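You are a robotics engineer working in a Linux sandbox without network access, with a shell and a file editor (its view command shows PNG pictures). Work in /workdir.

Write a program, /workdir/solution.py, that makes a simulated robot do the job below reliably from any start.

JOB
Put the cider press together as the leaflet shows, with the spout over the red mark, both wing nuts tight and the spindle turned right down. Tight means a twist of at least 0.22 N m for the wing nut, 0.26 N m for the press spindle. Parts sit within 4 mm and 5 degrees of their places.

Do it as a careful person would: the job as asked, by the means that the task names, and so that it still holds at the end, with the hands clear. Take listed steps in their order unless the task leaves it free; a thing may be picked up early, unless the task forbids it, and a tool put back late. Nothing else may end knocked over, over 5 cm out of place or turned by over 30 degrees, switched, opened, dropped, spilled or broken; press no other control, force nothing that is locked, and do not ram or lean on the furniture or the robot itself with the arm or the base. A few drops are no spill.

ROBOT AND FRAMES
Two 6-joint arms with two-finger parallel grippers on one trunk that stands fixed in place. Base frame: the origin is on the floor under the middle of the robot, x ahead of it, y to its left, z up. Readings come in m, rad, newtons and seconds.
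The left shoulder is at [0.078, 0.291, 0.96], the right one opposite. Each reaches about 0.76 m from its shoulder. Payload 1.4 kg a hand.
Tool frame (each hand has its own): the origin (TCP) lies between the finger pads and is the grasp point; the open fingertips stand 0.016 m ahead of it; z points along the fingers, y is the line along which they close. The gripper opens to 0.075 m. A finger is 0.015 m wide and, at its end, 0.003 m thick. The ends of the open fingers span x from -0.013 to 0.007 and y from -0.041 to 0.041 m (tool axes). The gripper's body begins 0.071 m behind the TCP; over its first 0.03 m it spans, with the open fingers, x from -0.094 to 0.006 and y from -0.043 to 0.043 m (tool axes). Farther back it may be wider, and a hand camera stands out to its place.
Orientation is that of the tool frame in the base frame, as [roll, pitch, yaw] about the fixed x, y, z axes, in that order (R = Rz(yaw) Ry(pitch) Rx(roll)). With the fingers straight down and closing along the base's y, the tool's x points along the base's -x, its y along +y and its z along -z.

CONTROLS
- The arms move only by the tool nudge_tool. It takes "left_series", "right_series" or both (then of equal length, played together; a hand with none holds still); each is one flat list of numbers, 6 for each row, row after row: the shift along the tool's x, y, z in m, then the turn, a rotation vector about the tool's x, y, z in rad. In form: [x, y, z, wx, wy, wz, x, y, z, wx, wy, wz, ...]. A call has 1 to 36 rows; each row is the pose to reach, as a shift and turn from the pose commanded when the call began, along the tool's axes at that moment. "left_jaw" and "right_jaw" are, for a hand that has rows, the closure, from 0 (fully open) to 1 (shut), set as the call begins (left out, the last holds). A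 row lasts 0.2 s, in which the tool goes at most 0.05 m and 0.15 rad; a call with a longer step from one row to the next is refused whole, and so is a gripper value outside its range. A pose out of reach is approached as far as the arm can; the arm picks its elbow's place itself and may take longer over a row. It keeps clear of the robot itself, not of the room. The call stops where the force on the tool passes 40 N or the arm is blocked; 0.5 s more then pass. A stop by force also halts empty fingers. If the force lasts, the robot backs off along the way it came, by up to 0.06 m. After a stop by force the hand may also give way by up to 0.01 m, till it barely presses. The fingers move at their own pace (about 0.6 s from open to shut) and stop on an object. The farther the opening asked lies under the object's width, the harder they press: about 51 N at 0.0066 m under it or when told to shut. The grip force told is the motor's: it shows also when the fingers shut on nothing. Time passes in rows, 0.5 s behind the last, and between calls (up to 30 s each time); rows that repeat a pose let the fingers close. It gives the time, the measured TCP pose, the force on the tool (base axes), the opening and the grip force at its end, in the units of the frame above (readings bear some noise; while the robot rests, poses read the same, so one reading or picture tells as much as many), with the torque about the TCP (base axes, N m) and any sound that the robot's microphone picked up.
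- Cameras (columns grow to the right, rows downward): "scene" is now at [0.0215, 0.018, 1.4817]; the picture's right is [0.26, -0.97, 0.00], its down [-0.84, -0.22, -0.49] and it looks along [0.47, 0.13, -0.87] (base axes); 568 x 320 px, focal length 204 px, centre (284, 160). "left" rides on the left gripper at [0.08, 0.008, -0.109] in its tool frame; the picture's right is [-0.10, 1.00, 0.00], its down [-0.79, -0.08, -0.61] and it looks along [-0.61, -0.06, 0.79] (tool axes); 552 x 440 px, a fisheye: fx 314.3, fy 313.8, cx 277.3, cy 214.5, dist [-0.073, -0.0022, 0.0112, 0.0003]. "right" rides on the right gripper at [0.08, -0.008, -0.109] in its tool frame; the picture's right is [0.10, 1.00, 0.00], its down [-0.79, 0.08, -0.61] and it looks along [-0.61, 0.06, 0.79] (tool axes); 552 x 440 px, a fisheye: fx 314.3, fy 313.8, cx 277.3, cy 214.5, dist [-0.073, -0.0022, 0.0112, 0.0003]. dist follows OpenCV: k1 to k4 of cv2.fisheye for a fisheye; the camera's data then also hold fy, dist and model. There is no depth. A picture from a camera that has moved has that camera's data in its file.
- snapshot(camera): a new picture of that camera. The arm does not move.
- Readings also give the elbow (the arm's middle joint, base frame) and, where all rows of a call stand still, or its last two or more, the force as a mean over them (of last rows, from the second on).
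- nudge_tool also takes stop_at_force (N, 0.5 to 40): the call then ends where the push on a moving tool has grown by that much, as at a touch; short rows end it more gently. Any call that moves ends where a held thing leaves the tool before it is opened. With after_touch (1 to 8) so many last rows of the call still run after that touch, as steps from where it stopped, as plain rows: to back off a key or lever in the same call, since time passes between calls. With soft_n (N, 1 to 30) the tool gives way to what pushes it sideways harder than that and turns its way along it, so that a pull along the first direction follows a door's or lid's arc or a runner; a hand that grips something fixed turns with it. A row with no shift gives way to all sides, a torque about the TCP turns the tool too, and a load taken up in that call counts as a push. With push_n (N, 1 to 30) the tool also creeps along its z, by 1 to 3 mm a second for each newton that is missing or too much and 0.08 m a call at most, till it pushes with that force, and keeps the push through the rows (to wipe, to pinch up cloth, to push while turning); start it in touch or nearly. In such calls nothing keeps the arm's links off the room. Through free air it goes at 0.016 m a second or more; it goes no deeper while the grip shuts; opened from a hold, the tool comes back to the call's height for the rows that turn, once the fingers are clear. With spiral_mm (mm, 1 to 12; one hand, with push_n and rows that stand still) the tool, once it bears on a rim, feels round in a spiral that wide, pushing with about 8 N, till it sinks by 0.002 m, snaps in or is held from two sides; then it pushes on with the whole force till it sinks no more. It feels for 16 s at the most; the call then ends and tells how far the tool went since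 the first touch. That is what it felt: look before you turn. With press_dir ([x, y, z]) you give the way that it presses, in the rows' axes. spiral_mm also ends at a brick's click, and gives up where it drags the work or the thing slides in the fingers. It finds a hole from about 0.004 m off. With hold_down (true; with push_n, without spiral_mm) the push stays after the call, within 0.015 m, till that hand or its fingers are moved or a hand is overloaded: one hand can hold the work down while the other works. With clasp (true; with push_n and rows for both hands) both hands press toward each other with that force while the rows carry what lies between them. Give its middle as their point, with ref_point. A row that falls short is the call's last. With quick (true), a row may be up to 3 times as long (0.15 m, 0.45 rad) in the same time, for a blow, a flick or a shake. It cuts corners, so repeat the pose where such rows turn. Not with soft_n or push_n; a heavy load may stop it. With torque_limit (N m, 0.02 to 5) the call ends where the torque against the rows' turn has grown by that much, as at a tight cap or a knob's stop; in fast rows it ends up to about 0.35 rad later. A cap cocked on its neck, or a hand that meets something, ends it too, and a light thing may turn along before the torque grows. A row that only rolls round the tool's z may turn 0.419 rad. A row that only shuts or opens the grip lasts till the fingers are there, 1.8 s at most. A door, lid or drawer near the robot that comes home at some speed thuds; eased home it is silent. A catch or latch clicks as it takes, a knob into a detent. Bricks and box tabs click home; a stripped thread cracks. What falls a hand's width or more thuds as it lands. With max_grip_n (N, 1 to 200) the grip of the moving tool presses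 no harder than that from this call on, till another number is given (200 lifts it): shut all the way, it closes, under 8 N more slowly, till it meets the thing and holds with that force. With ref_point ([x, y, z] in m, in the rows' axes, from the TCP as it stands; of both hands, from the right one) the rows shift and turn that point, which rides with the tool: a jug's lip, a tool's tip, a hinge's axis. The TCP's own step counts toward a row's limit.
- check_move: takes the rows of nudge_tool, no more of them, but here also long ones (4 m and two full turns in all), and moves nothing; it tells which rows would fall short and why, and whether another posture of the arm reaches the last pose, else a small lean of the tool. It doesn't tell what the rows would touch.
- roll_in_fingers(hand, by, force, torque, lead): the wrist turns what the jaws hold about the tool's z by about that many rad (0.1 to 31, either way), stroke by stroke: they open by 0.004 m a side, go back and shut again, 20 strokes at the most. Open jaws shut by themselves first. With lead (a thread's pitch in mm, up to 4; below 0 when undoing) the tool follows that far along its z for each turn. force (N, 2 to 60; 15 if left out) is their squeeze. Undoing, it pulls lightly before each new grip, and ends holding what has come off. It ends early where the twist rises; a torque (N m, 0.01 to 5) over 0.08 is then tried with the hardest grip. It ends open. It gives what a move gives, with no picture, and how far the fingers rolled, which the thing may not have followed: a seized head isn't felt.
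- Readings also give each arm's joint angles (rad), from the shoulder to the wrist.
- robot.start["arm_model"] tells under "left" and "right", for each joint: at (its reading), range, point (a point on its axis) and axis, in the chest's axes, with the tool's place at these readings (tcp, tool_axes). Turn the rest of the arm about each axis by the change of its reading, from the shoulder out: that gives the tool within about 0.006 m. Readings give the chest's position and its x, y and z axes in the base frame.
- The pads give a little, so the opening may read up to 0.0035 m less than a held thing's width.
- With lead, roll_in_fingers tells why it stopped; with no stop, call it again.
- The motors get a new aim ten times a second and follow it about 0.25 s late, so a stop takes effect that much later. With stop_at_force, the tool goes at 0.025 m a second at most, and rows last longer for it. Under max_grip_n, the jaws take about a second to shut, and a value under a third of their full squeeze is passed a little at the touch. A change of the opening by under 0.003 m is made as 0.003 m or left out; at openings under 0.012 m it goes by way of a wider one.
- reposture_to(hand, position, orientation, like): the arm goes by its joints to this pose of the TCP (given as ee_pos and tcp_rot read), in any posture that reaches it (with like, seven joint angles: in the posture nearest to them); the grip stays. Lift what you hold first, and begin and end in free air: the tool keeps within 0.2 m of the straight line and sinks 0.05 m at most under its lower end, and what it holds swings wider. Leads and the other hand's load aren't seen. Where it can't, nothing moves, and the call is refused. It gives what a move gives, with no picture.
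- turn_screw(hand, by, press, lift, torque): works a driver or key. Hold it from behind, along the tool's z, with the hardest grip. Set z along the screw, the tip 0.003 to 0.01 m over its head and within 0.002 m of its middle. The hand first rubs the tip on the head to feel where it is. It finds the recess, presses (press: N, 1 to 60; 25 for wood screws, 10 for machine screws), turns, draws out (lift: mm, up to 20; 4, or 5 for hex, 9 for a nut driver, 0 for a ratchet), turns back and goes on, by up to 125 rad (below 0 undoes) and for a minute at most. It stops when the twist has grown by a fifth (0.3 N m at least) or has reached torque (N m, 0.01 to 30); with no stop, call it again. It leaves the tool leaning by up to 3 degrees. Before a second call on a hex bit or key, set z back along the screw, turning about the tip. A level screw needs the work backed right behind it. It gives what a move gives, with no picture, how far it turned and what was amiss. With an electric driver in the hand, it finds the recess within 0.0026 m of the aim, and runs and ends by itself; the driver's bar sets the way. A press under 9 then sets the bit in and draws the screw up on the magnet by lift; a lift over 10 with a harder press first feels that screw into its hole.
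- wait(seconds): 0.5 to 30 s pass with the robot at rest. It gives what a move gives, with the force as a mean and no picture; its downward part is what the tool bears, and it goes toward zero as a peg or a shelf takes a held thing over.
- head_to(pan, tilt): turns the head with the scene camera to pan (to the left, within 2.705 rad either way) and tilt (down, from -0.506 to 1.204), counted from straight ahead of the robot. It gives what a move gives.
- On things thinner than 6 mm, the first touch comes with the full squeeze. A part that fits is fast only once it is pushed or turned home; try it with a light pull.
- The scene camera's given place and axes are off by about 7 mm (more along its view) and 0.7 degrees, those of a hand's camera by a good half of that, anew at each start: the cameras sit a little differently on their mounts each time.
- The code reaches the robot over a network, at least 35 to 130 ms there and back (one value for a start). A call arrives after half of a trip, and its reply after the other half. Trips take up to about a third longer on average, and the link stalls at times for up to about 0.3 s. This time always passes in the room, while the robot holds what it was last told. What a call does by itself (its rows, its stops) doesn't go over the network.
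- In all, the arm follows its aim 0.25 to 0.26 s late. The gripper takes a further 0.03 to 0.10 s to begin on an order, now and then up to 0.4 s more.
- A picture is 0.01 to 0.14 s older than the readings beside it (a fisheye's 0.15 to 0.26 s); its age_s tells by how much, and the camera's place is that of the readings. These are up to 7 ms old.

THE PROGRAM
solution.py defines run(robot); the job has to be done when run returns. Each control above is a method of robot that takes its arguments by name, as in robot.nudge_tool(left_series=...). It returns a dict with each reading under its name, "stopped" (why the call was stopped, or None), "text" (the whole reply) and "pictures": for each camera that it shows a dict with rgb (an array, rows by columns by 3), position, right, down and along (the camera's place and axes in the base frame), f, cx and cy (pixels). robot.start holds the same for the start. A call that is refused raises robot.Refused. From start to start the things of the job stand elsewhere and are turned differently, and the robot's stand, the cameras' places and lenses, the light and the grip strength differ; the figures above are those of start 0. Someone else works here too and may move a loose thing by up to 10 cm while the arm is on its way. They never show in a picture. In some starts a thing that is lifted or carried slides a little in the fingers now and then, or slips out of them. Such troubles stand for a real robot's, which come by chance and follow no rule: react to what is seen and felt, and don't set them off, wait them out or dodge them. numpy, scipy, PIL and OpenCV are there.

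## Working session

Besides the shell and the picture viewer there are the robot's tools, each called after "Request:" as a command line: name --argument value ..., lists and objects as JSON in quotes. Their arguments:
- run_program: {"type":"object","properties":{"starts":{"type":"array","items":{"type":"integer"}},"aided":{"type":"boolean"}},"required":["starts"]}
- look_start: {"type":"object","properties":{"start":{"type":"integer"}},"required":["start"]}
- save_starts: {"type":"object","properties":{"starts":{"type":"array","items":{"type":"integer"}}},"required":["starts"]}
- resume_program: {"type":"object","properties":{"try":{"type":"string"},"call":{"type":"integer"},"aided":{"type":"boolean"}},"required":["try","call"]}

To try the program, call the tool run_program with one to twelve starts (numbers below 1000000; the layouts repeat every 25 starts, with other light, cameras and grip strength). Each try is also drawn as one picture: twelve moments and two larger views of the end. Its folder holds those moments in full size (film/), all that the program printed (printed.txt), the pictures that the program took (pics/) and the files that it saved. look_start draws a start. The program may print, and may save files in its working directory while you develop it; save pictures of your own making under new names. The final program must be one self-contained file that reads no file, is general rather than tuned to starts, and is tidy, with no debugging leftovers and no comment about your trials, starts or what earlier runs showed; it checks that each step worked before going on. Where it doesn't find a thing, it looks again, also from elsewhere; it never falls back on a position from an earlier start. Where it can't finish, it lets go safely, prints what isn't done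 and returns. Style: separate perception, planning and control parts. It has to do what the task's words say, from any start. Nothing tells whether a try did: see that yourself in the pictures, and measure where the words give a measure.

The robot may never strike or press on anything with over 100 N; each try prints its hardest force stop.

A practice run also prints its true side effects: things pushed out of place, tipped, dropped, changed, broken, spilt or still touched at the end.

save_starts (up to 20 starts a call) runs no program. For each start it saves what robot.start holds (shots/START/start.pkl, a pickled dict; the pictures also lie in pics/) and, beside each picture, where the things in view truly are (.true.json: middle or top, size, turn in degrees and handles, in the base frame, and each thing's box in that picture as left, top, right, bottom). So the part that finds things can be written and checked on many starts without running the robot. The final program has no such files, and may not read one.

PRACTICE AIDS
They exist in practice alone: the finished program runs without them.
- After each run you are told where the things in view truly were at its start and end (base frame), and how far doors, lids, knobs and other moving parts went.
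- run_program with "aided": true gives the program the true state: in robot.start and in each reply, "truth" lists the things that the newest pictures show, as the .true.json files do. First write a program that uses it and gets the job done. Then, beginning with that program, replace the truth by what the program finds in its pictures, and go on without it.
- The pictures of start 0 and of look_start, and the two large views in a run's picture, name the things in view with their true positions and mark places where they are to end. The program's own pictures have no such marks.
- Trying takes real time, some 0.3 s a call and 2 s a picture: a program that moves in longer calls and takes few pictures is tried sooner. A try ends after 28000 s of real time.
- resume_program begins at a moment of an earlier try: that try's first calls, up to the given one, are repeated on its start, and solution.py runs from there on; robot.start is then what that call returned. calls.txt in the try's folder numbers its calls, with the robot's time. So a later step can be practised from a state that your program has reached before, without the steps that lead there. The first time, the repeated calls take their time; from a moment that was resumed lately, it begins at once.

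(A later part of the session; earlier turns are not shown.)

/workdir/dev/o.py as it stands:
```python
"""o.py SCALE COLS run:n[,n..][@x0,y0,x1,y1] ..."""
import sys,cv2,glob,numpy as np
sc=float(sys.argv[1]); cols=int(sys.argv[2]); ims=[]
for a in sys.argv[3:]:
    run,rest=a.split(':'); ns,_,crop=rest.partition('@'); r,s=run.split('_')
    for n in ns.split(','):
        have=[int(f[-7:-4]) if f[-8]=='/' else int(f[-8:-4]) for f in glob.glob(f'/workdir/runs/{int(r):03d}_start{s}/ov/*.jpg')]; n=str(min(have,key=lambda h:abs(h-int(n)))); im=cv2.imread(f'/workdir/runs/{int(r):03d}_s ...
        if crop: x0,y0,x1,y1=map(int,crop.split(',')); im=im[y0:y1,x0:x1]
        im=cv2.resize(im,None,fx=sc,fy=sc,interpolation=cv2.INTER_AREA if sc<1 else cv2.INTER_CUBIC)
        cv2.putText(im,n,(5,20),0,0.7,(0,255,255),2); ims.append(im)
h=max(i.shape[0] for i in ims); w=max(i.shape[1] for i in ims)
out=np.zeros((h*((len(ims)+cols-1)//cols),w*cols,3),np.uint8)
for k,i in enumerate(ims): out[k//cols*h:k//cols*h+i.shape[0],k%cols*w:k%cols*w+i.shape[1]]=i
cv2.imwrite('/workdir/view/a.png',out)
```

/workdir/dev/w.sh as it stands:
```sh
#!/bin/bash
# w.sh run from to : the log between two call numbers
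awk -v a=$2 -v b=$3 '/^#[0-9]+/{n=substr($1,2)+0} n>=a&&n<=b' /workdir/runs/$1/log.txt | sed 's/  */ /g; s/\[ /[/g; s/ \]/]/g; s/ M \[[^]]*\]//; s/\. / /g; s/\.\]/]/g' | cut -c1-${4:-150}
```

Request:
run_program --starts '[202,203,207,209,211,212,213,217,218,219]' --aided true

```text
start 202: the program ran to its end; ended at 1762 s after 889 calls; force stops 0; side effects: none; picture: runs/034_start202/film.png
truly, at the start (base frame, m): press frame middle [0.491, 0.094, 0.844], turned -89.0 degrees; juice pan middle [0.496, 0.402, 0.752], turned 65.0 degrees; basket of apple pulp middle [0.707, 0.341, 0.785], turned 64.0 degrees; half-round board middle [0.576, -0.415, 0.756], turned -162.0 degrees; half-round board middle [0.637, -0.27, 0.756], turned -81.0 degrees; press block middle [0.345, -0.016, 0.751], turned -20.0 degrees; thrust pad middle [0.341, -0.187, 0.751], turned -163.0 degrees; cross beam middle [0.52, -0.111, 0.749], turned 8.0 degrees; wing nut middle [0.345, -0.119, 0.75], turned 148.0 degrees; wing nut middle [0.402, -0.205, 0.75], turned 152.0 degrees; press spindle middle [0.699, 0.064, 0.751], turned 45.0 degrees; spindle rest middle [0.658, 0.017, 0.757], turned -89.0 degrees
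truly, at the end (base frame, m): press frame middle [0.491, 0.094, 0.844], turned -89.0 degrees; juice pan middle [0.476, 0.094, 0.778], turned -90.0 degrees; basket of apple pulp middle [0.49, 0.093, 0.815], turned 75.0 degrees; half-round board middle [0.466, 0.093, 0.858], turned 89.0 degrees; half-round board middle [0.514, 0.095, 0.858], turned -89.0 degrees; press block middle [0.49, 0.093, 0.885], turned 93.0 degrees; thrust pad middle [0.49, 0.092, 0.901], turned -152.0 degrees; cross beam middle [0.49, 0.093, 0.931], turned -89.0 degrees; wing nut middle [0.49, 0.196, 0.95], turned -78.0 degrees; wing nut middle [0.493, -0.008, 0.95], turned 150.0 degrees; press spindle middle [0.49, 0.093, 0.954], turned -25.0 degrees
Not done: out of its seat by now: board.

start 203: the program ran to its end; ended at 1556 s after 783 calls; force stops 0; side effects: none; picture: runs/034_start203/film.png
truly, at the start (base frame, m): press frame middle [0.404, 0.216, 0.844], turned 85.0 degrees; juice pan middle [0.445, 0.586, 0.752], turned 155.0 degrees; basket of apple pulp middle [0.61, 0.364, 0.785], turned -138.0 degrees; half-round board middle [0.376, -0.088, 0.756], turned 162.0 degrees; half-round board middle [0.532, -0.127, 0.756], turned -85.0 degrees; press block middle [0.622, -0.12, 0.751], turned -3.0 degrees; thrust pad middle [0.296, -0.203, 0.751], turned -98.0 degrees; cross beam middle [0.372, -0.002, 0.749], turned -2.0 degrees; wing nut middle [0.289, -0.071, 0.75], turned -58.0 degrees; wing nut middle [0.384, -0.188, 0.75], turned -177.0 degrees; press spindle middle [0.626, 0.11, 0.751], turned 176.0 degrees; spindle rest middle [0.558, 0.115, 0.757], turned -90.0 degrees
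truly, at the end (base frame, m): press frame middle [0.404, 0.216, 0.844], turned 85.0 degrees; juice pan middle [0.42, 0.214, 0.778], turned 84.0 degrees; basket of apple pulp middle [0.403, 0.217, 0.815], turned -172.0 degrees; half-round board middle [0.379, 0.217, 0.858], turned 85.0 degrees; half-round board middle [0.425, 0.216, 0.858], turned -95.0 degrees; press block middle [0.404, 0.217, 0.885], turned 84.0 degrees; thrust pad middle [0.404, 0.217, 0.901], turned -93.0 degrees; cross beam middle [0.404, 0.216, 0.931], turned 85.0 degrees; wing nut middle [0.395, 0.114, 0.95], turned 5.0 degrees; wing nut middle [0.413, 0.317, 0.95], turned -62.0 degrees; press spindle middle [0.404, 0.216, 0.954], turned -27.0 degrees
The press is put together, and both nuts and the spindle are tight.

start 207: the program ran to its end; ended at 2078 s after 888 calls; force stops 0; side effects: none; picture: runs/034_start207/film.png
truly, at the start (base frame, m): press frame middle [0.399, 0.202, 0.844], turned -90.0 degrees; juice pan middle [0.295, 0.47, 0.752], turned -164.0 degrees; basket of apple pulp middle [0.502, 0.472, 0.785], turned 79.0 degrees; half-round board middle [0.328, -0.089, 0.756], turned -93.0 degrees; half-round board middle [0.55, -0.105, 0.756], turned -175.0 degrees; press block middle [0.425, -0.052, 0.751], turned -67.0 degrees; thrust pad middle [0.448, 0.046, 0.751], turned 0.0 degrees; cross beam middle [0.249, -0.056, 0.749], turned 80.0 degrees; wing nut middle [0.281, -0.226, 0.75], turned -115.0 degrees; wing nut middle [0.488, -0.258, 0.75], turned 119.0 degrees; press spindle middle [0.619, 0.063, 0.751], turned -12.0 degrees; spindle rest middle [0.558, 0.115, 0.757], turned -90.0 degrees
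truly, at the end (base frame, m): press frame middle [0.398, 0.202, 0.844], turned -90.0 degrees; juice pan middle [0.384, 0.202, 0.778], turned -90.0 degrees; basket of apple pulp middle [0.398, 0.201, 0.815], turned 95.0 degrees; half-round board middle [0.422, 0.202, 0.858], turned -91.0 degrees; half-round board middle [0.374, 0.201, 0.858], turned 90.0 degrees; press block middle [0.398, 0.204, 0.885], turned -89.0 degrees; thrust pad middle [0.397, 0.204, 0.901], turned -1.0 degrees; cross beam middle [0.398, 0.202, 0.931], turned 90.0 degrees; wing nut middle [0.398, 0.1, 0.95], turned -148.0 degrees; wing nut middle [0.399, 0.304, 0.95], turned 136.0 degrees; press spindle middle [0.414, -0.068, 0.781], turned -41.0 degrees
Giving up: the spindle didn't get into its place. Not done: spindle.

start 209: the program ran to its end; ended at 1744 s after 839 calls; force stops 5, the hardest at 64 N; side effects: none; picture: runs/034_start209/film.png
truly, at the start (base frame, m): press frame middle [0.386, 0.227, 0.844], turned -86.0 degrees; juice pan middle [0.404, 0.579, 0.752], turned -143.0 degrees; basket of apple pulp middle [0.639, 0.429, 0.785], turned -125.0 degrees; half-round board middle [0.27, -0.171, 0.756], turned -107.0 degrees; half-round board middle [0.432, -0.1, 0.756], turned -167.0 degrees; press block middle [0.589, -0.065, 0.751], turned -178.0 degrees; thrust pad middle [0.247, -0.006, 0.751], turned -142.0 degrees; cross beam middle [0.416, 0.007, 0.749], turned 4.0 degrees; wing nut middle [0.477, -0.267, 0.75], turned 103.0 degrees; wing nut middle [0.329, -0.081, 0.75], turned -110.0 degrees; press spindle middle [0.596, 0.034, 0.751], turned 78.0 degrees; spindle rest middle [0.558, 0.115, 0.757], turned -90.0 degrees
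truly, at the end (base frame, m): press frame middle [0.36, 0.192, 0.844], turned -71.0 degrees; juice pan middle [0.346, 0.186, 0.778], turned -71.0 degrees; basket of apple pulp middle [0.361, 0.191, 0.815], turned -142.0 degrees; half-round board middle [0.383, 0.2, 0.858], turned -71.0 degrees; half-round board middle [0.338, 0.182, 0.858], turned 109.0 degrees; press block middle [0.36, 0.193, 0.885], turned 110.0 degrees; thrust pad middle [0.36, 0.192, 0.901], turned -136.0 degrees; cross beam middle [0.36, 0.192, 0.931], turned -71.0 degrees; wing nut middle [0.393, 0.095, 0.95], turned 150.0 degrees; wing nut middle [0.327, 0.288, 0.95], turned -104.0 degrees; press spindle middle [0.36, 0.192, 0.954], turned -48.0 degrees
The press is put together, and both nuts and the spindle are tight.

start 211: the program ran to its end; ended at 2047 s after 1080 calls; force stops 0; side effects: none; picture: runs/034_start211/film.png
truly, at the start (base frame, m): press frame middle [0.49, 0.092, 0.844], turned -93.0 degrees; juice pan middle [0.373, 0.41, 0.752], turned -19.0 degrees; basket of apple pulp middle [0.57, 0.326, 0.785], turned 12.0 degrees; half-round board middle [0.518, -0.335, 0.756], turned -172.0 degrees; half-round board middle [0.334, -0.079, 0.756], turned -67.0 degrees; press block middle [0.335, 0.033, 0.751], turned 99.0 degrees; thrust pad middle [0.346, -0.282, 0.751], turned 94.0 degrees; cross beam middle [0.526, -0.106, 0.749], turned 169.0 degrees; wing nut middle [0.507, -0.256, 0.75], turned 44.0 degrees; wing nut middle [0.67, -0.324, 0.75], turned -42.0 degrees; press spindle middle [0.685, 0.095, 0.751], turned 96.0 degrees
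truly, at the end (base frame, m): press frame middle [0.489, 0.092, 0.844], turned -93.0 degrees; juice pan middle [0.474, 0.092, 0.778], turned -93.0 degrees; basket of apple pulp middle [0.489, 0.092, 0.815], turned -49.0 degrees; half-round board middle [0.513, 0.091, 0.858], turned -94.0 degrees; half-round board middle [0.465, 0.093, 0.858], turned 86.0 degrees; press block middle [0.488, 0.093, 0.885], turned 89.0 degrees; thrust pad middle [0.487, 0.092, 0.901], turned 92.0 degrees; cross beam middle [0.49, 0.092, 0.931], turned 88.0 degrees; wing nut middle [0.484, -0.01, 0.95], turned 118.0 degrees; wing nut middle [0.495, 0.194, 0.95], turned 59.0 degrees; press spindle middle [0.49, 0.092, 0.954], turned 171.0 degrees
The press is put together, and both nuts and the spindle are tight.

start 212: the program ran to its end; ended at 1989 s after 942 calls; force stops 0; side effects: none; picture: runs/034_start212/film.png
truly, at the start (base frame, m): press frame middle [0.455, 0.145, 0.844], turned -90.0 degrees; juice pan middle [0.362, 0.465, 0.752], turned -147.0 degrees; basket of apple pulp middle [0.604, 0.373, 0.785], turned 161.0 degrees; half-round board middle [0.273, -0.06, 0.756], turned 133.0 degrees; half-round board middle [0.305, 0.079, 0.756], turned 0.0 degrees; press block middle [0.331, -0.213, 0.751], turned -85.0 degrees; thrust pad middle [0.444, -0.086, 0.751], turned 138.0 degrees; cross beam middle [0.485, -0.033, 0.749], turned 0.0 degrees; wing nut middle [0.395, -0.283, 0.75], turned -20.0 degrees; wing nut middle [0.51, -0.097, 0.75], turned -6.0 degrees; press spindle middle [0.637, -0.128, 0.751], turned -147.0 degrees; spindle rest middle [0.608, 0.065, 0.757], turned -90.0 degrees
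truly, at the end (base frame, m): press frame middle [0.455, 0.145, 0.844], turned -90.0 degrees; juice pan middle [0.441, 0.145, 0.778], turned -91.0 degrees; basket of apple pulp middle [0.455, 0.145, 0.815], turned 101.0 degrees; half-round board middle [0.432, 0.144, 0.858], turned 90.0 degrees; half-round board middle [0.479, 0.146, 0.858], turned -90.0 degrees; press block middle [0.455, 0.146, 0.885], turned -88.0 degrees; thrust pad middle [0.456, 0.144, 0.901], turned 165.0 degrees; cross beam middle [0.454, 0.145, 0.931], turned -90.0 degrees; wing nut middle [0.455, 0.247, 0.95], turned -90.0 degrees; wing nut middle [0.455, 0.043, 0.95], turned -12.0 degrees; press spindle middle [0.454, 0.145, 0.954], turned -83.0 degrees
The press is put together, and both nuts and the spindle are tight.

start 213: the program ran to its end; ended at 1705 s after 824 calls; force stops 0; side effects: none; picture: runs/034_start213/film.png
truly, at the start (base frame, m): press frame middle [0.307, 0.105, 0.844], turned 3.0 degrees; juice pan middle [0.277, 0.397, 0.752], turned 78.0 degrees; basket of apple pulp middle [0.66, 0.355, 0.785], turned 2.0 degrees; half-round board middle [0.251, -0.206, 0.756], turned 138.0 degrees; half-round board middle [0.363, -0.149, 0.756], turned 87.0 degrees; press block middle [0.21, -0.094, 0.751], turned 163.0 degrees; thrust pad middle [0.526, -0.192, 0.751], turned 175.0 degrees; cross beam middle [0.385, -0.033, 0.749], turned 0.0 degrees; wing nut middle [0.309, -0.309, 0.75], turned -100.0 degrees; wing nut middle [0.405, -0.293, 0.75], turned -20.0 degrees; press spindle middle [0.461, -0.116, 0.751], turned -108.0 degrees; spindle rest middle [0.508, 0.065, 0.757], turned -90.0 degrees; leaflet middle [0.675, -0.125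, 0.873], turned -86.0 degrees
truly, at the end (base frame, m): press frame middle [0.307, 0.105, 0.844], turned 3.0 degrees; juice pan middle [0.308, 0.09, 0.778], turned 3.0 degrees; basket of apple pulp middle [0.308, 0.106, 0.815], turned -31.0 degrees; half-round board middle [0.306, 0.13, 0.858], turned 2.0 degrees; half-round board middle [0.31, 0.082, 0.858], turned -177.0 degrees; press block middle [0.308, 0.106, 0.885], turned -177.0 degrees; thrust pad middle [0.308, 0.106, 0.901], turned -170.0 degrees; cross beam middle [0.306, 0.106, 0.931], turned 3.0 degrees; wing nut middle [0.205, 0.101, 0.95], turned -134.0 degrees; wing nut middle [0.409, 0.11, 0.95], turned -40.0 degrees; press spindle middle [0.306, 0.106, 0.954], turned 27.0 degrees
The press is put together, and both nuts and the spindle are tight.

start 217: the program ran to its end; ended at 2006 s after 1070 calls; force stops 0; side effects: none; picture: runs/034_start217/film.png
truly, at the start (base frame, m): press frame middle [0.47, 0.136, 0.844], turned -91.0 degrees; juice pan middle [0.441, 0.454, 0.752], turned -139.0 degrees; basket of apple pulp middle [0.731, 0.381, 0.785], turned -85.0 degrees; half-round board middle [0.302, 0.08, 0.756], turned 83.0 degrees; half-round board middle [0.32, -0.118, 0.756], turned -178.0 degrees; press block middle [0.635, -0.207, 0.751], turned -63.0 degrees; thrust pad middle [0.608, -0.129, 0.751], turned 23.0 degrees; cross beam middle [0.485, -0.033, 0.749], turned 0.0 degrees; wing nut middle [0.522, -0.275, 0.75], turned 178.0 degrees; wing nut middle [0.343, -0.205, 0.75], turned -42.0 degrees; press spindle middle [0.445, -0.11, 0.751], turned 176.0 degrees
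truly, at the end (base frame, m): press frame middle [0.47, 0.136, 0.844], turned -91.0 degrees; juice pan middle [0.453, 0.135, 0.778], turned -92.0 degrees; basket of apple pulp middle [0.47, 0.136, 0.815], turned -128.0 degrees; half-round board middle [0.447, 0.135, 0.858], turned 90.0 degrees; half-round board middle [0.495, 0.137, 0.858], turned -90.0 degrees; press block middle [0.471, 0.136, 0.885], turned 91.0 degrees; thrust pad middle [0.471, 0.136, 0.901], turned 48.0 degrees; cross beam middle [0.47, 0.137, 0.931], turned -91.0 degrees; wing nut middle [0.468, 0.034, 0.95], turned 144.0 degrees; wing nut middle [0.472, 0.238, 0.95], turned 87.0 degrees; press spindle middle [0.47, 0.137, 0.954], turned -38.0 degrees
The press is put together, and both nuts and the spindle are tight.

start 218: the program ran to its end; ended at 1965 s after 1019 calls; force stops 0; side effects: none; picture: runs/034_start218/film.png
truly, at the start (base frame, m): press frame middle [0.467, 0.029, 0.844], turned -90.0 degrees; juice pan middle [0.393, 0.326, 0.752], turned -157.0 degrees; basket of apple pulp middle [0.617, 0.292, 0.785], turned -36.0 degrees; half-round board middle [0.311, -0.084, 0.756], turned -98.0 degrees; half-round board middle [0.533, -0.383, 0.756], turned 165.0 degrees; press block middle [0.631, -0.302, 0.751], turned 6.0 degrees; thrust pad middle [0.491, -0.259, 0.751], turned -68.0 degrees; cross beam middle [0.497, -0.16, 0.749], turned -4.0 degrees; wing nut middle [0.343, -0.355, 0.75], turned 144.0 degrees; wing nut middle [0.436, -0.223, 0.75], turned 58.0 degrees; press spindle middle [0.625, 0.062, 0.751], turned 142.0 degrees
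truly, at the end (base frame, m): press frame middle [0.467, 0.029, 0.844], turned -90.0 degrees; juice pan middle [0.452, 0.03, 0.778], turned -90.0 degrees; basket of apple pulp middle [0.466, 0.03, 0.815], turned -66.0 degrees; half-round board middle [0.442, 0.029, 0.858], turned 88.0 degrees; half-round board middle [0.491, 0.03, 0.858], turned -91.0 degrees; press block middle [0.466, 0.028, 0.885], turned -92.0 degrees; thrust pad middle [0.466, 0.027, 0.901], turned -53.0 degrees; cross beam middle [0.468, 0.03, 0.931], turned 90.0 degrees; wing nut middle [0.468, 0.131, 0.95], turned 162.0 degrees; wing nut middle [0.467, -0.073, 0.95], turned 133.0 degrees; press spindle middle [0.468, 0.03, 0.954], turned -59.0 degrees
The press is put together, and both nuts and the spindle are tight.

start 219: the program ran to its end; ended at 1852 s after 944 calls; force stops 0; side effects: none; picture: runs/034_start219/film.png
truly, at the start (base frame, m): press frame middle [0.398, 0.204, 0.844], turned 5.0 degrees; juice pan middle [0.416, 0.451, 0.752], turned -162.0 degrees; basket of apple pulp middle [0.647, 0.342, 0.785], turned -160.0 degrees; half-round board middle [0.305, 0.041, 0.756], turned 21.0 degrees; half-round board middle [0.527, -0.259, 0.756], turned 22.0 degrees; press block middle [0.454, -0.027, 0.751], turned -86.0 degrees; thrust pad middle [0.335, -0.163, 0.751], turned -167.0 degrees; cross beam middle [0.731, 0.159, 0.749], turned -174.0 degrees; wing nut middle [0.291, -0.233, 0.75], turned -14.0 degrees; wing nut middle [0.508, -0.119, 0.75], turned 11.0 degrees; press spindle middle [0.675, 0.066, 0.781], turned -89.0 degrees
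truly, at the end (base frame, m): press frame middle [0.398, 0.204, 0.844], turned 5.0 degrees; juice pan middle [0.399, 0.188, 0.778], turned 5.0 degrees; basket of apple pulp middle [0.399, 0.204, 0.815], turned -128.0 degrees; half-round board middle [0.402, 0.18, 0.858], turned -175.0 degrees; half-round board middle [0.396, 0.228, 0.858], turned 4.0 degrees; press block middle [0.396, 0.204, 0.885], turned -173.0 degrees; thrust pad middle [0.396, 0.204, 0.901], turned -164.0 degrees; cross beam middle [0.397, 0.204, 0.931], turned -175.0 degrees; wing nut middle [0.296, 0.195, 0.95], turned 5.0 degrees; wing nut middle [0.5, 0.213, 0.95], turned 63.0 degrees; press spindle middle [0.397, 0.204, 0.954], turned 33.0 degrees
The press is put together, and both nuts and the spindle are tight.
```

```bash
cd /workdir; for r in runs/034_*; do echo == $r; grep -E "^PRINT Try" $r/log.txt | cut -c21-90 | uniq -c; done; grep -n -E "force|stopped" runs/034_start209/log.txt | cut -c1-200 | head -20
```

```text
== runs/034_start202
      1 the board slipped out of the fingers.
== runs/034_start203
      1 a pose is out of the right arm's reach.
      1 the spindle isn't where it should be.
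== runs/034_start207
      1 the spindle isn't where it should be.
      2 the spindle slipped out of the fingers.
      3 not found: spindle.
== runs/034_start209
      2 the left arm was stopped on its way: the arm fell short.
      1 the left arm was stopped on its way: stopped in row 30 (left hand): th
      1 the left arm was stopped on its way: stopped in row 26 (left hand): th
      1 the left arm was stopped on its way: stopped in row 28 (left hand): th
      1 the left arm was stopped on its way: stopped in row 26 (left hand): th
      1 the left arm was stopped on its way: the arm fell short.
      1 the left arm was stopped on its way: stopped in row 4 (left hand): the
      1 the block isn't where it should be.
      1 the spindle calls for another grasp.
== runs/034_start211
      1 the spindle calls for another grasp.
      1 the spindle slipped out of the fingers.
== runs/034_start212
== runs/034_start213
      2 a pose is out of the right arm's reach.
== runs/034_start217
      1 the nut isn't where it should be.
      1 the spindle slipped out of the fingers.
== runs/034_start218
== runs/034_start219
      1 the board slipped out of the fingers.
      1 the beam slipped out of the fingers.
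      1 the spindle isn't where it should be.
43:PRINT Trying again: the left arm was stopped on its way: the arm fell short.
45:PRINT Trying again: the left arm was stopped on its way: the arm fell short.
66:#57 168s l n32 [ 281.1  -62.3 -106.5] [ -0.7   1.5 -11.5]  F [0 0 8] M [0.53, 0.52, 0.06] w 3.1 stopped in row 30 (left hand): the force on the tool passed   ['stops so far: 1, the hardest at 49 N'
67:PRINT Trying again: the left arm was stopped on its way: stopped in row 30 (left hand): the force on the tool passed its limit at 49 N (the readings are from after the stop); the commanded pose is 
88:#76 211s l n30 [235.6 -48.4 -92.4] [ 0.9  1.2 -4. ]  F [ 2 -5  7] M [0.7, 0.55, 0.01] w 3.1 stopped in row 26 (left hand): the force on the tool passed   ['stops so far: 2, the hardest at 49 N']
89:PRINT Trying again: the left arm was stopped on its way: stopped in row 26 (left hand): the force on the tool passed its limit at 48 N (the readings are from after the stop); the commanded pose is 
110:#95 254s l n32 [264.  -28.4 -99.8] [-0.1  1.3 -7.9]  F [-3  0 -2] M [0.26, 0.27, 0.02] w 3.1 stopped in row 28 (left hand): the force on the tool passed   ['stops so far: 3, the hardest at 49 N']
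111:PRINT Trying again: the left arm was stopped on its way: stopped in row 28 (left hand): the force on the tool passed its limit at 40 N (the readings are from after the stop); the commanded pose is
132:#114 298s l n31 [ 274.1   34.6 -103.3] [2.5 1.3 2.2]  F [0 2 6] M [0.29, 0.68, -0.07] w 3.1 stopped in row 26 (left hand): the force on the tool passed   ['stops so far: 4, the hardest at 57 N']
133:PRINT Trying again: the left arm was stopped on its way: stopped in row 26 (left hand): the force on the tool passed its limit at 57 N (the readings are from after the stop); the commanded pose is
135:PRINT Trying again: the left arm was stopped on its way: the arm fell short.
157:#135 346s l n6 [32.5 51.  85.3] [ 0.7 -0.8 -0.1]  F [-2 -3  7] M [0.85, 0.61, 0.12] w 3.1 stopped in row 4 (left hand): the force on the tool passed i  ['stops so far: 5, the hardest at 64 N']
158:PRINT Trying again: the left arm was stopped on its way: stopped in row 4 (left hand): the force on the tool passed its limit at 64 N (the readings are from after the stop); the commanded pose is 
616:#489 1007s l n30 [-3.1 -3.2 -1.4] [   8.1    1.7 -171.9] {'torque_limit': 0.17} F [-2  0  0] M [-0.12, 0.09, -0.08] w 38.9 stopped in row 12 (left hand): the torque grew by the amount  ['stops so 
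627:#497 1019s l n29 [-1.4  2.2  0.7] [ 8.3 -0.4 47.6] {'torque_limit': 0.4} F [1 1 0] M [-0.08, 0.07, -0.09] w 38.9 stopped in row 8 (left hand): the torque grew by the amount   ['stops so far: 5, th
802:#625 1319s l n28 [-4.  -1.5  0.9] [ 22.5  -1.3 176.7] {'torque_limit': 0.17} F [-1  1  0] M [-0.08, -0.07, -0.09] w 38.9 stopped in row 23 (left hand): the torque grew by the amount  ['stops so fa
813:#633 1337s l n29 [-1.1  0.7  0.5] [ 6.1 -0.3 47.3] {'torque_limit': 0.4} F [0 1 1] M [-0.13, -0.22, -0.1] w 38.9 stopped in row 10 (left hand): the torque grew by the amount  ['stops so far: 5, th
1074:#829 1727s l n26 [-4.1  0.1  2.5] [ 20.   -1.1 157.1] {'torque_limit': 0.17} F [1 1 1] M [-0.21, 0.21, -0.21] w 24.9 stopped in row 16 (left hand): the torque grew by the amount  ['stops so far: 
1084:#836 1738s l n29 [0.3 1.6 2.1] [16.5 -0.2 45.7] {'torque_limit': 0.4} F [2 0 1] M [0.0, -0.03, -0.09] w 24.9 stopped in row 8 (left hand): the torque grew by the amount   ['stops so far: 5, the h
```

```bash
cd /workdir && awk '/saved fit12/{f=1} f' runs/034_start207/log.txt | grep -vE "^#|see#" | cut -c1-130 | head -90
```

```text
== saved fit12 call 632
> keep_at nut done at 1219s real 1659 cpu 174 
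> straighten block True [ -1.6  -0.7 134.7] yaw 0 tilt 0.1 TRUE [ -2   0 134] yaw 1 tilt 0 
> transfer spindle NONE 
> haul spindle r w9 lean 34 c2.3 drag [-14.3 -69.    0. ] -10.4 (6s)
> haul spindle [164.  225.    6.8] yaw 69 tilt 84.0 TRUE [164 227   7] yaw 69 tilt 84 
> transfer spindle r w14 lean 47 final False 
!! let_go: the spindle isn't where it should be
PRINT Trying again: the spindle isn't where it should be.
> search #668 right FLPBBRBBBsPNN [ 38 -17 106] 
> search #670 right FLPBBRBBBSPNN [ 44  -7 103] 
== saved survey670 call 670
> survey done at 1296s real 1722 cpu 190 
> transfer spindle l w14 lean 24 final True 
PRINT Trying again: the spindle slipped out of the fingers.
> search #688 left FLPBBRBBB.PNN [ 31   3 100] 
> search #690 left FLPBBRBBB.PNN [ 44  -3 100] 
> search #692 left FLPBBRBBB.PNN [ 33 -18 104] (2s)
> search #694 left FLPBBRBBBsPNN [ 25 -11  98] (2s)
> search #696 left FLPBBRBBBSPNN [ 15  -6 103] 
== saved survey696 call 696
> survey done at 1352s real 1768 cpu 202 
> transfer spindle r w14 lean 8 final False 
> let_go spindle [356.3  58.1   6.9] yaw -31 tilt 83.7 TRUE [314 -12   7] yaw 149 tilt 84 
> transfer spindle l w14 lean 39 final True 
PRINT Trying again: the spindle slipped out of the fingers.
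> search #732 left FLPBBRBBB.PNN [ 29  -5 105] 
> search #734 left FLPBBRBBB.PNN [ 39   4 103] (2s)
> search #736 left FLPBBRBBB.PNN [ 47  -1 113] 
> search #738 left FLPBBRBBB.PNN [ 33 -13 101] 
> search #740 left FLPBBRBBB.PNN [ 46  -9 103] 
> search #742 left FLPBBRBBB.PNN [ 33  50 108] (3s)
> search #744 left FLPBBRBBBsPNN [ 37  15 105] (5s)
> search #746 left FLPBBRBBBsPNN [ 48  22 114] 
> search #748 left FLPBBRBBBsPNN [ 48  24 100] (6s)
> search #750 left FLPBBRBBBsPNN [ 52   5 105] 
> search #752 left FLPBBRBBB.PNN [ 36 -11 113] (6s)
> search #754 left FLPBBRBBB.PNN [ 24 -16 107] (3s)
> search #756 left FLPBBRBBB.PNN [ 43  40 108] (4s)
> search #758 left FLPBBRBBB.PNN [ 37  30 118] (4s)
> search #760 left FLPBBRBBB.PNN [ 21  27 108] (6s)
> search #762 left FLPBBRBBB.PNN [ 56  17 109] (4s)
> search #765 right FLPBBRBBB.PNN [ 34 -28 104] (5s)
> search #767 right FLPBBRBBB.PNN [ 61 -38 106] (3s)
> search #770 left FLPBBRBBB.PNN [ 19  36 106] (4s)
> search #772 left FLPBBRBBB.PNN [ 18  43 114] (3s)
> search #774 left FLPBBRBBB.PNN [ 26  32 114] (5s)
> search #777 right FLPBBRBBB.PNN [ 16 -26 105] (4s)
> search #779 right FLPBBRBBB.PNN [ 31  10 119] (4s)
> search #782 left FLPBBRBBB.PNN [ 41  52 103] (4s)
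!! survey: not found: spindle
PRINT Trying again: not found: spindle.
> search #784 left FLPBBRBBB.PNN [ 43   5 106] (4s)
> search #786 left FLPBBRBBB.PNN [ 28  -8 103] (4s)
> search #788 left FLPBBRBBBsPNN [ 46  13 112] (4s)
> search #790 left FLPBBRBBBsPNN [ 34   5 100] 
> search #792 left FLPBBRBBB.PNN [ 36  -7 112] (5s)
> search #794 left FLPBBRBBB.PNN [ 38  41 105] (5s)
> search #797 right FLPBBRBBB.PNN [ 42 -40 108] (4s)
> search #799 right FLPBBRBBB.PNN [ 61  -5 103] (5s)
> search #801 right FLPBBRBBB.PNN [ 37 -31 105] (4s)
> search #804 left FLPBBRBBB.PNN [ 47  25 115] (3s)
> search #806 left FLPBBRBBB.PNN [ 19  28 108] (5s)
> search #808 left FLPBBRBBB.PNN [ 31  24 111] (4s)
> search #811 right FLPBBRBBB.PNN [ 44 -24 102] (4s)
> search #813 right FLPBBRBBB.PNN [ 54  -5 112] (5s)
> search #815 right FLPBBRBBB.PNN [ 27   2 111] (6s)
> search #818 left FLPBBRBBB.PNN [ 25  39 105] (5s)
> search #820 left FLPBBRBBBsPNN [ 47  31 101] (5s)
> search #823 right FLPBBRBBBsPNN [ 46 -11 101] 
> search #825 right FLPBBRBBB.PNN [ 35 -17 102] (7s)
> search #827 right FLPBBRBBBsPNN [ 21 -21 112] (4s)
> search #829 right FLPBBRBBBsPNN [ 25 -24 101] (2s)
> search #831 right FLPBBRBBBsPNN [ 53 -15 110] 
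> search #833 right FLPBBRBBB.PNN [ 43 -18 115] (5s)
> search #835 right FLPBBRBBB.PNN [ 36 -45 122] (3s)
!! survey: not found: spindle
PRINT Trying again: not found: spindle.
> search #837 right FLPBBRBBB.PNN [ 44 -19 106] (5s)
> search #839 right FLPBBRBBB.PNN [ 30 -14 102] (5s)
> search #841 right FLPBBRBBB.PNN [ 35   6 108] (4s)
> search #843 right FLPBBRBBBsPNN [ 35 -23 102] (5s)
> search #845 right FLPBBRBBBsPNN [ 40  -9 110] 
> search #847 right FLPBBRBBB.PNN [ 53 -14 105] (6s)
> search #850 left FLPBBRBBB.PNN [ 22  32 107] (6s)
> search #852 left FLPBBRBBB.PNN [ 40  43 103] (6s)
> search #855 right FLPBBRBBB.PNN [ 42 -46 107] (4s)
> search #857 right FLPBBRBBB.PNN [ 20  13 116] (5s)
> search #859 right FLPBBRBBB.PNN [36 -3 99] (4s)
> search #861 right FLPBBRBBB.PNN [ 58  -1 106] (4s)
```

```bash
cd /workdir && ./dev/w.sh 034_start207 715 733 170; python dev/o.py 0.6 3 34_207:732,734,738,740,786,839; grep -n "TIPPED" -B1 -A42 src/10_models.py | sed -n 1,60p
```

```text
#715 1396s r n16 [3.2 -356.4 -347.7] [15.5 -19.8 19] {'jaw': 0.0} F [1 1 -2] w 75.0 
#716 1403s l n28 [424.3 -518.4 172.8] [36.4 -21.3 72.5] {'jaw': 0.6} F [0 0 1] w 29.9 
 see#717 lea0.83 spi0.63 0.4s
#718 1405s l n4 [0.9 0.3 21.6] [-0.1 0.5 1.3] F [-4 4 1] w 29.9 
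#719 1406s l n5 [-0.8 -0.1 20.6] [0.1 0 -0.1] F [-4 5 3] w 29.9 
#720 1407s l n2 [-1.8 -0.4 0] [0.1 -0.1 -0.2] F [-2 2 3] w 29.9 
 see#721 lea0.91 spi0.61 0.6s
#722 1409s l n2 [-0.7 1.5 -0.2] [-0.2 0 0.1] F [-2 1 2] w 29.9 
#723 1411s l n1 [0 0 0] [0 0 0] {'max_grip_n': 5, 'jaw': 1.0} F [-2 2 0] w 13.3 
#724 1412s l n1 [0 0 0] [0 0 0] {'max_grip_n': 200, 'jaw': 1.0} F [-4 5 0] w 12.9 
#725 1414s l n6 [-17.3 -0.9 -23.1] [0.1 0.4 0.1] F [-4 4 -2] w 12.9 
 see#726 lea0.91 spi*0.70(1.4mm,1.4) 0.5s
#727 1418s l n27 [14.1 272 -285.4] [-12.1 56.9 115.6] F [0 -1 -1] w 0.0 stopped in row 8 (left hand): the held thing left the tool; 
PRINT Trying again: the spindle slipped out of the fingers.
#728 1419s l n1 [0 0 0] [0 0 0] {'jaw': 0.6} F [0 0 0] w 29.9 
#729 1420s l n6 [0.6 0.9 -39.7] [-0 0 0] F [4 -5 0] w 29.9 
#730 1422s l n7 [-67.9 66.7 -119.6] [18.3 1.1 -18.8] F [5 -5 4] w 29.9 
#731 1426s l n12 [35.5 -6.7 90] [3.3 9.3 -64.5] {'jaw': 0.0} F [6 -6 2] w 74.5 
 see#732 fra0.56 lea0.91 pan0.62 bas0.48 bea0.87 res0.90 nut0.65 0.1s
> search #732 left FLPBBRBBB.PNN [29 -5 105] 
#733 1433s l n26 [14.4 97.5 22.1] [-22.9 31.4 155.9] {'jaw': 0.0} F [3 -5 0] w 74.5 
 see#734 fra0.63 pan0.61 bas0.57 nut0.55 0.1s
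> search #734 left FLPBBRBBB.PNN [39 4 103] (2s)
174-# How a part may come to lie on the table, other than upright: turned by so many degrees about its x or its y.
175:TIPPED = dict(basket=[(90, 0)], board=[(90, 0), (126, 0), (180, 0), (-137, 0)], block=[(90, 0), (0, 90)], pad=[(90, 0)],
176-              beam=[(90, 0)], nut=[(90, 0), (122.5, 0), (180, 0)], spindle=[(84, 0)])
177-
178-
179-def grounded(kind, turns):
180-    """The poses of a part that is turned so, touches the plane z = 0 and has its middle over the origin."""
181-    shape = SHAPES[kind]
182-    return np.array([shift(*-apply(T, shape.middle)[:2], -min(apply(T, shape.samples[:, 0])[:, 2].min(), 0)) @ T for T in turns])
183-
184-
185-def lies_of(kind, share=1.0):
186-    """The ways in which a part lies on the table: upright, then tipped by that share."""
187:    return grounded(kind, pose(rotation([(share * x * DEG, share * y * DEG, 0) for x, y in [(0, 0)] + TIPPED.get(kind, [])])))
188-
189-
190-def all_lies_of(kind):
191-    """The ways in which a part lies on the table, with one side on something else, or wholly on the frame's base."""
192-    lies, slants = lies_of(kind), np.array([-28, -14, 14, 28]) * DEG
193-    slanted = [slant @ pose(lie[:3, :3]) for lie in lies for axis in (EX, EY) for slant in turn(axis, slants)]
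194-    return np.vstack([lies, grounded(kind, slanted), shift(z=BASE_TOP) @ lies])
195-
196-
197-def propped(kind, T):
198-    """Whether a part in that lie would need more than the table under it."""
199-    return (np.abs((shift(z=-TABLE) @ T)[..., None, 2, :] - lies_of(kind)[:, 2]) @ [1, 1, 1, 10]).min(-1) > 0.15
200-
201-
202-def round_pinches(count, radius, z, width):
203-    axes = [np.array([np.cos(a), np.sin(a), 0]) for a in np.arange(count) * (2 if radius else 1) * np.pi / count]
204-    return [(radius * axis + z * EZ, axis, width, 0) for axis in axes]
205-
206-
207-# Where a part can be pinched: the point, the line along which the fingers close, the width, and a penalty.
208-# A LOOSE pinch doesn't hold the part true enough to fit it, and a WEAK one only serves to drag it.
209-LOOSE, WEAK = 2.0, 5.0
210-PINCHES = dict(
211-    pan=round_pinches(24, PAN_RIM, 0.016, 0.003),
212-    basket=round_pinches(20, BASKET_RIM, 0.082, 0.007),
213-    board=[((x, RIB_Y, 0.024), EY, 0.012, 15 * abs(x)) for x in (-0.018, -0.009, 0, 0.009, 0.018)]
214-    + [((0, RIB_Y, 0.026), EX, 0.056, 1.0), ((0, 0.023, 0.006), EY, 0.044, LOOSE)]
215-    + [((x, y, 0.007), EZ, 0.014, LOOSE) for x, y in ((-0.012, 0.007), (0.012, 0.007), (-0.012, 0.036), (0.012, 0.036))],
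216-    block=[((0, y, 0.012), EX, 0.044, 15 * abs(y)) for y in (-0.02, -0.01, 0, 0.01, 0.02)]
217-    + [((0, y, 0.014), EX, 0.044, LOOSE) for y in (-0.028, 0.028)]
218-    + [((x, y, 0.011), EZ, 0.022, LOOSE) for x in (-0.01, 0.01) for y in (-0.024, 0.024)],
219-    pad=round_pinches(12, 0, 0.016, 0.03),
220-    beam=[((x, 0, 0.009), EY, 0.032, 20 * abs(x) if abs(x) < 0.05 else WEAK) for x in np.arange(-7, 8) * 0.015]
221-    + [((0.02, y, 0.009), EZ, 0.018, LOOSE) for y in (-0.006, 0.006)],
222-    nut=[((0, 0, 0.0055), rotation(a * EZ) @ EY, 0.018, abs(a)) for a in np.arange(-2, 3) * 0.25]
223-    + [((0, 0, 0.015), EX, 0.04, 0.2)] + [((0, y, 0.012), EX, 0.04, LOOSE) for y in (-0.002, 0.002)],
224-    spindle=[((0, 0, SPINDLE_TOP - 0.009), EY, 0.026, 0.3)]
225-    + [((0, 0, z), rotation(a * EZ) @ EX, 0.014, 0.6 - 8 * z if z > 0.02 else WEAK)
226-       for z in (0.008, 0.018, 0.028, 0.038, 0.048) for a in np.arange(-3, 4) * 0.2]
227-    + [((x, 0, BAR_Z), rotation(a * EX) @ EZ, 0.009, LOOSE) for x in (-0.028, 0.028) for a in np.arange(-3, 4) * 0.2])
228-
229-# How a screw is turned: the pitch, the height over the table at which it is home, and the pinches across its axis,
```

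View /workdir/view/a.png

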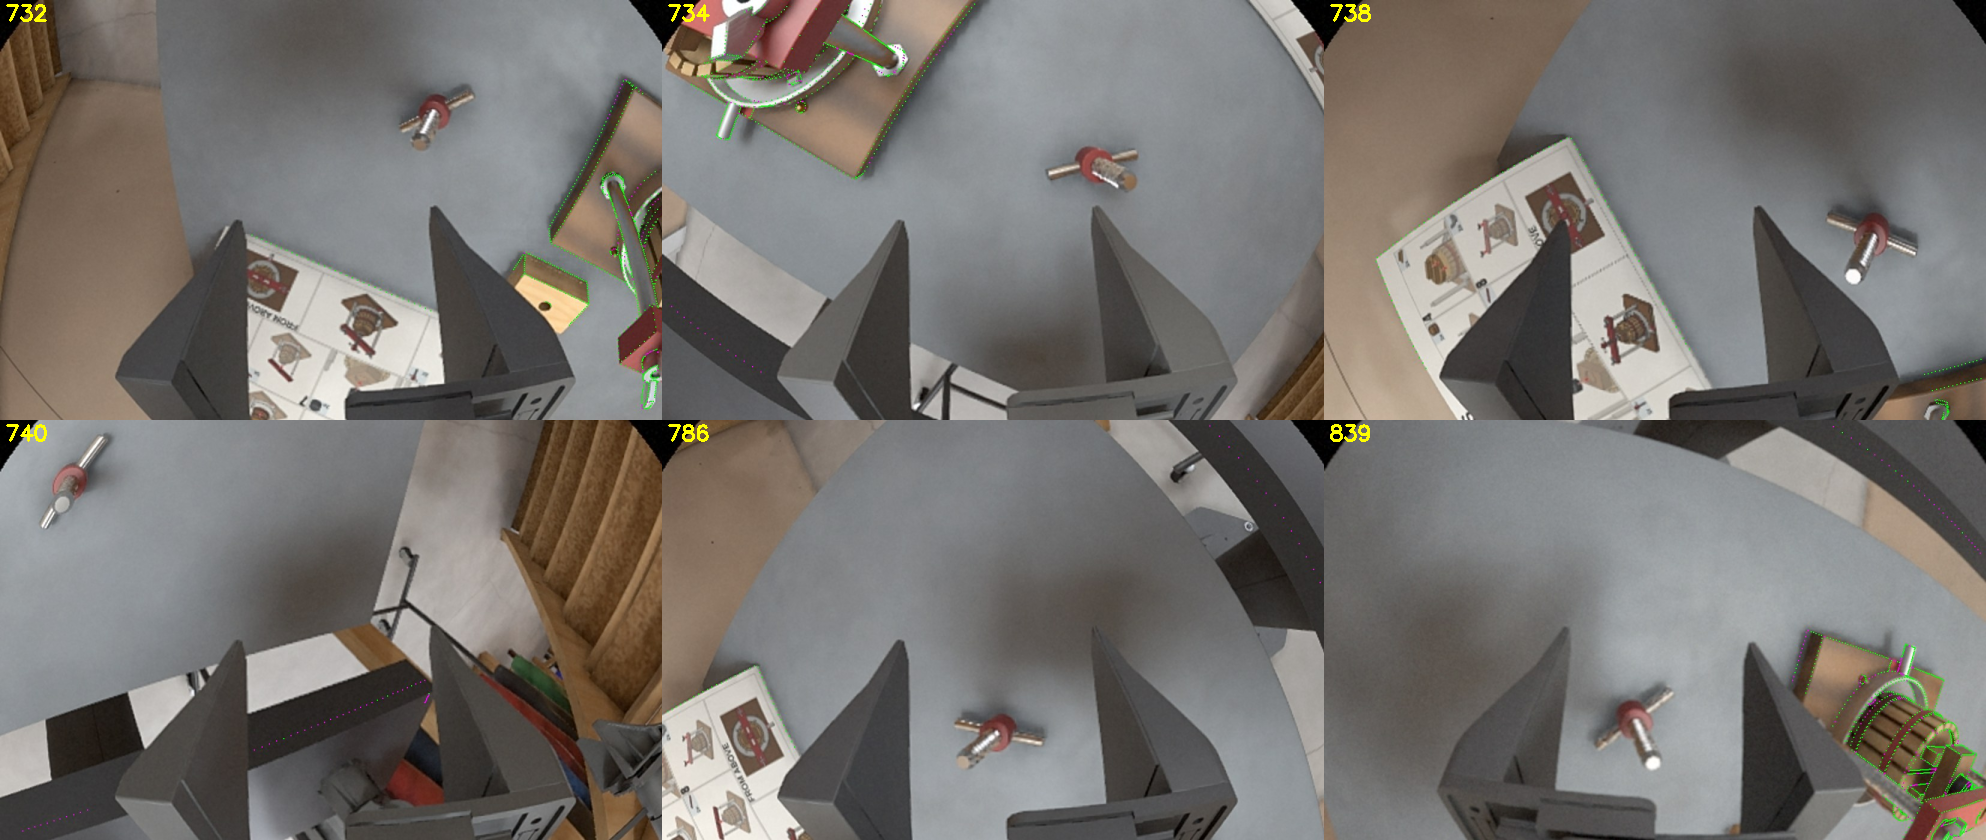

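```bash
cd /workdir && sed -n 14,68p runs/034_start209/log.txt | sed -E 's/ M \[[^]]*\]//; s/ +/ /g' | cut -c1-170; sed -n 132,172p runs/034_start209/log.txt | sed -E 's/ M \[[^]]*\]//; s/ +/ /g' | cut -c1-150 | grep -v " n[1-5] "
```

```text
 see#17 fra0.60 lea0.89 pan0.54 bas0.73 bea0.90 res0.85 boa0.63 boa0.68 spi0.50 pad0.71 nut0.62 0.3s
> search #17 right FLpbBRBBbSPN. [ 19 -23 113] (2s)
#18 56s r n11 [ 32.3 -288.8 -138.3] [ 25.8 -18.3 44.6] {'jaw': 0.0} F [-1 2 -1] w 75.0 
#19 62s l n26 [ 3.7 -382.3 21.9] [ 19. -32.7 158.1] {'jaw': 0.0} F [-6 0 -4] w 75.0 
 see#20 fra0.70 lea0.87 bea0.72 res0.86 boa0.82 blo0.82 spi0.57 nut0.45 0.3s
> search #20 left FLpbBRBBBSPN. [ 51 36 113] 
#21 69s l n26 [ 35.8 -87.5 -17.3] [ -40.1 7.6 -154.8] {'jaw': 0.0} F [4 0 2] w 75.0 
 see#22 fra0.69 lea0.94 pan0.61 bas0.67 0.2s
> search #22 left FLPBBRBBBSPN. [ 36 25 107] (2s)
#23 74s l n12 [ 287.9 -105.4 -189.7] [10.3 32.1 1.9] {'jaw': 0.0} F [ 3 -3 3] w 75.0 
 see#24 fra0.68 lea0.70 pan0.51 bea0.92 res0.84 boa0.81 blo0.82 spi0.56 pad0.64 nut0.67 0.2s
> search #24 left FLPBBRBBBSPNn [ 21 -1 115] 
#25 78s l n9 [ 17.9 -120.3 234.4] [ 7.4 0.4 -3.5] {'jaw': 0.0} F [ 2 -1 2] w 75.0 
 see#26 fra0.47 lea0.46 bea0.96 boa0.77 blo0.84 nut0.68 nut0.42 0.1s
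> search #26 left FLPBBRBBBSPNN [ 34 -16 97] 
== saved survey26 call 26
> survey done at 78s real 166 cpu 28 
> transfer pan l w3 lean 8 final True 
#27 87s l n21 [-494.3 411.2 -160.4] [-31.7 -7.2 14.5] {'jaw': 0.75} F [-4 -2 1] w 19.3 
 see#28 fra0.59 pan0.59(1.2mm,0.9) bas0.63 0.6s
#29 89s l n4 [-0.2 -1.2 20.2] [-0.1 0.7 -0.5] F [-6 -3 0] w 19.3 
#30 90s l n5 [-1. -0.3 20.3] [-0. -0.1 -0.3] F [-6 -4 2] w 19.3 
 see#31 pan0.55 bas0.68 0.6s
#32 92s l n2 [-0.6 0. 0.6] [-0.1 -0. -0.3] F [-5 -4 1] w 19.3 
#33 94s l n1 [0. 0. 0.] [0. 0. 0.] {'max_grip_n': 5, 'jaw': 1.0} F [-8 -3 1] w 3.1 
#34 94s l n1 [0. 0. 0.] [0. 0. 0.] {'max_grip_n': 200, 'jaw': 1.0} F [-6 -2 0] w 3.1 
#35 96s l n6 [ -4.9 -0.5 -29. ] [ 0.2 0. -0.4] F [-1 0 -6] w 3.1 
 see#36 pan*0.55(5.1mm,4.4) bas0.62 0.7s
#37 124s l n36 [ 150.2 -226. -53. ] [ -6.1 0.6 -60.2] F [5 8 2] w 8.4 
PRINT Trying again: the left arm was stopped on its way: the arm fell short.
#38 134s l n15 [-198.1 -8.1 85.4] [-6.2 7. 8.1] F [7 0 5] w 2.5 
PRINT Trying again: the left arm was stopped on its way: the arm fell short.
#39 136s l n6 [-48.8 -77.7 -37.2] [ 5.8 -9.3 5.9] F [10 5 -5] w 2.5 
 see#40 pan*0.58(4.0mm,4.8) bas0.62 0.6s
#41 138s l n6 [ 2.8 2.5 24.1] [-0.9 4.4 -2.5] F [-10 -5 -1] w 2.5 
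#42 139s l n3 [ 0.1 -0.2 4.6] [ 0.1 0.4 -0.6] F [-9 -5 1] w 2.5 
#43 140s l n2 [-1.8 -0.5 -1.9] [-0. -0.2 0.7] F [-11 -5 -1] w 2.5 
#44 142s l n1 [0. 0. 0.] [0. 0. 0.] {'jaw': 0.75} F [ 0 0 -1] w 19.3 
#45 144s l n6 [ -0.8 -1.9 -40.3] [ 0.2 0.2 -0. ] F [-8 -4 0] w 19.3 
 see#46 pan0.59(1.0mm,0.8) bas0.63 0.6s
> let_go pan [-264. 95.4 -0. ] yaw -15 tilt 0.2 TRUE [-257 197 0] yaw -30 tilt 0 
> transfer pan l w3 lean 15 final True 
#47 147s l n7 [-23.8 151.7 2.4] [ 2.9 -11.4 21.8] {'jaw': 0.75} F [ 4 2 -2] w 19.3 
 see#48 pan0.63 bas0.68 0.6s
#49 149s l n4 [-3.3 0.6 19.5] [ 0.1 -0.6 -0.1] F [-4 -3 1] w 19.3 
#50 151s l n5 [ 1. -0.8 20.9] [-0.1 -0.1 0.2] F [-3 -3 1] w 19.3 
 see#51 pan0.60 bas0.61 0.5s
#52 152s l n2 [-0.3 0.3 1.4] [ 0. -0. -0.] F [-3 -4 2] w 19.3 
#53 154s l n1 [0. 0. 0.] [0. 0. 0.] {'max_grip_n': 5, 'jaw': 1.0} F [-5 -3 1] w 3.4 
#54 154s l n1 [0. 0. 0.] [0. 0. 0.] {'max_grip_n': 200, 'jaw': 1.0} F [-4 -2 0] w 3.1 
#55 156s l n6 [ -9.4 0.8 -28.4] [-0.3 -0. 0.3] F [ 1 0 -7] w 3.1 
 see#56 pan*0.62(4.7mm,3.8) bas0.64 0.6s
#57 168s l n32 [ 281.1 -62.3 -106.5] [ -0.7 1.5 -11.5] F [0 0 8] w 3.1 stopped in row 30 (left hand): the force on the tool passed ['stops so far: 1, the hardest at 49 N'
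PRINT Trying again: the left arm was stopped on its way: stopped in row 30 (left hand): the force on the tool passed its limit at 49 N (the readings are from after the st
#58 175s l n24 [-183. 80. 164.1] [-6. 5.5 8.4] F [ 0 0 -1] w 3.1 ['stops so far: 1, the hardest at 49 N']
#114 298s l n31 [ 274.1 34.6 -103.3] [2.5 1.3 2.2] F [0 2 6] w 3.1 stopped in row 26 (left hand): the force on the tool passed ['stops so far: 4, the 
PRINT Trying again: the left arm was stopped on its way: stopped in row 26 (left hand): the force on the tool passed its limit at 57 N (the readings a
#115 305s l n23 [-162.2 121.1 163.3] [-16.7 9.5 -1.7] F [ 2 1 -2] w 3.1 ['stops so far: 4, the hardest at 57 N']
PRINT Trying again: the left arm was stopped on its way: the arm fell short.
#116 308s l n7 [-61.8 -78.7 -9.5] [ 7.6 -4.3 15. ] F [-6 -3 -2] w 3.1 ['stops so far: 4, the hardest at 57 N']
 see#117 pan*0.62(1.4mm,0.3) bas0.68 0.3s
#118 310s l n6 [ 8.8 -2.2 25.1] [0.4 0.4 0.4] F [-1 0 -1] w 3.1 ['stops so far: 4, the hardest at 57 N']
#122 315s l n6 [ -1.7 -0.6 -39.6] [ 0.4 -0.1 -0.2] F [ 2 2 -2] w 19.3 ['stops so far: 4, the hardest at 57 N']
 see#123 pan0.63 bas0.65 0.6s
> let_go pan [-254.7 118.3 -0.1] yaw -16 tilt 0.1 TRUE [-241 216 0] yaw -31 tilt 0 
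> transfer pan l w3 lean 15 final True 
 see#125 pan0.66 bas0.67 0.5s
 see#128 pan0.60 bas0.63 0.4s
#132 327s l n6 [ -8.7 -0.5 -28.5] [ 0.2 -0.4 0.1] F [-1 -1 -5] w 3.1 ['stops so far: 4, the hardest at 57 N']
 see#133 pan*0.61(4.7mm,3.9) bas0.66 0.6s
#134 344s l n36 [ 237.6 -87.6 -190.5] [ -2. 2.5 -12.1] F [ 4 -1 -1] w 3.1 ['stops so far: 4, the hardest at 57 N']
#135 346s l n6 [32.5 51. 85.3] [ 0.7 -0.8 -0.1] F [-2 -3 7] w 3.1 stopped in row 4 (left hand): the force on the tool passed i ['stops so far: 5, the 
PRINT Trying again: the left arm was stopped on its way: stopped in row 4 (left hand): the force on the tool passed its limit at 64 N (the readings ar
#136 350s l n14 [ -83.1 -147.5 137.1] [-2.2 6. 13.3] F [-11 0 -2] w 3.1 ['stops so far: 5, the hardest at 64 N']
 see#137 fra0.04 pan*0.58(0.0mm,0.0) 0.7s
#142 358s l n6 [ -0.2 2. -40.7] [-0.6 0. 0.2] F [ 6 0 -2] w 19.3 ['stops so far: 5, the hardest at 64 N']
 see#143 fra0.04 pan0.63(1.1mm,0.3) bas0.73 1.2s
> let_go pan [-34.9 226.2 0.1] yaw -16 tilt 0.1 TRUE [ -1 263 0] yaw -31 tilt 0 
#144 363s l n11 [ -72.9 -0.2 -252.8] [ 21.6 -12.3 54.8] F [4 0 3] w 19.3 ['stops so far: 5, the hardest at 64 N']
#145 367s l n17 [ 214. -112.4 -42.8] [-6.8 30.7 97.5] {'jaw': 0.0} F [ 3 -3 1] w 74.5 ['stops so far: 5, the hardest at 64 N']
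 see#146 lea0.72 pan0.59 bas0.69 bea0.63 res0.84 spi0.42 0.2s
> search #146 left fLPBBRBBBSPNN [ 31 22 112] 
#147 371s l n10 [-58.3 85.6 -51.6] [ -8.9 -25.3 46.6] {'jaw': 0.0} F [-5 2 -3] w 74.5 ['stops so far: 5, the hardest at 64 N']
```

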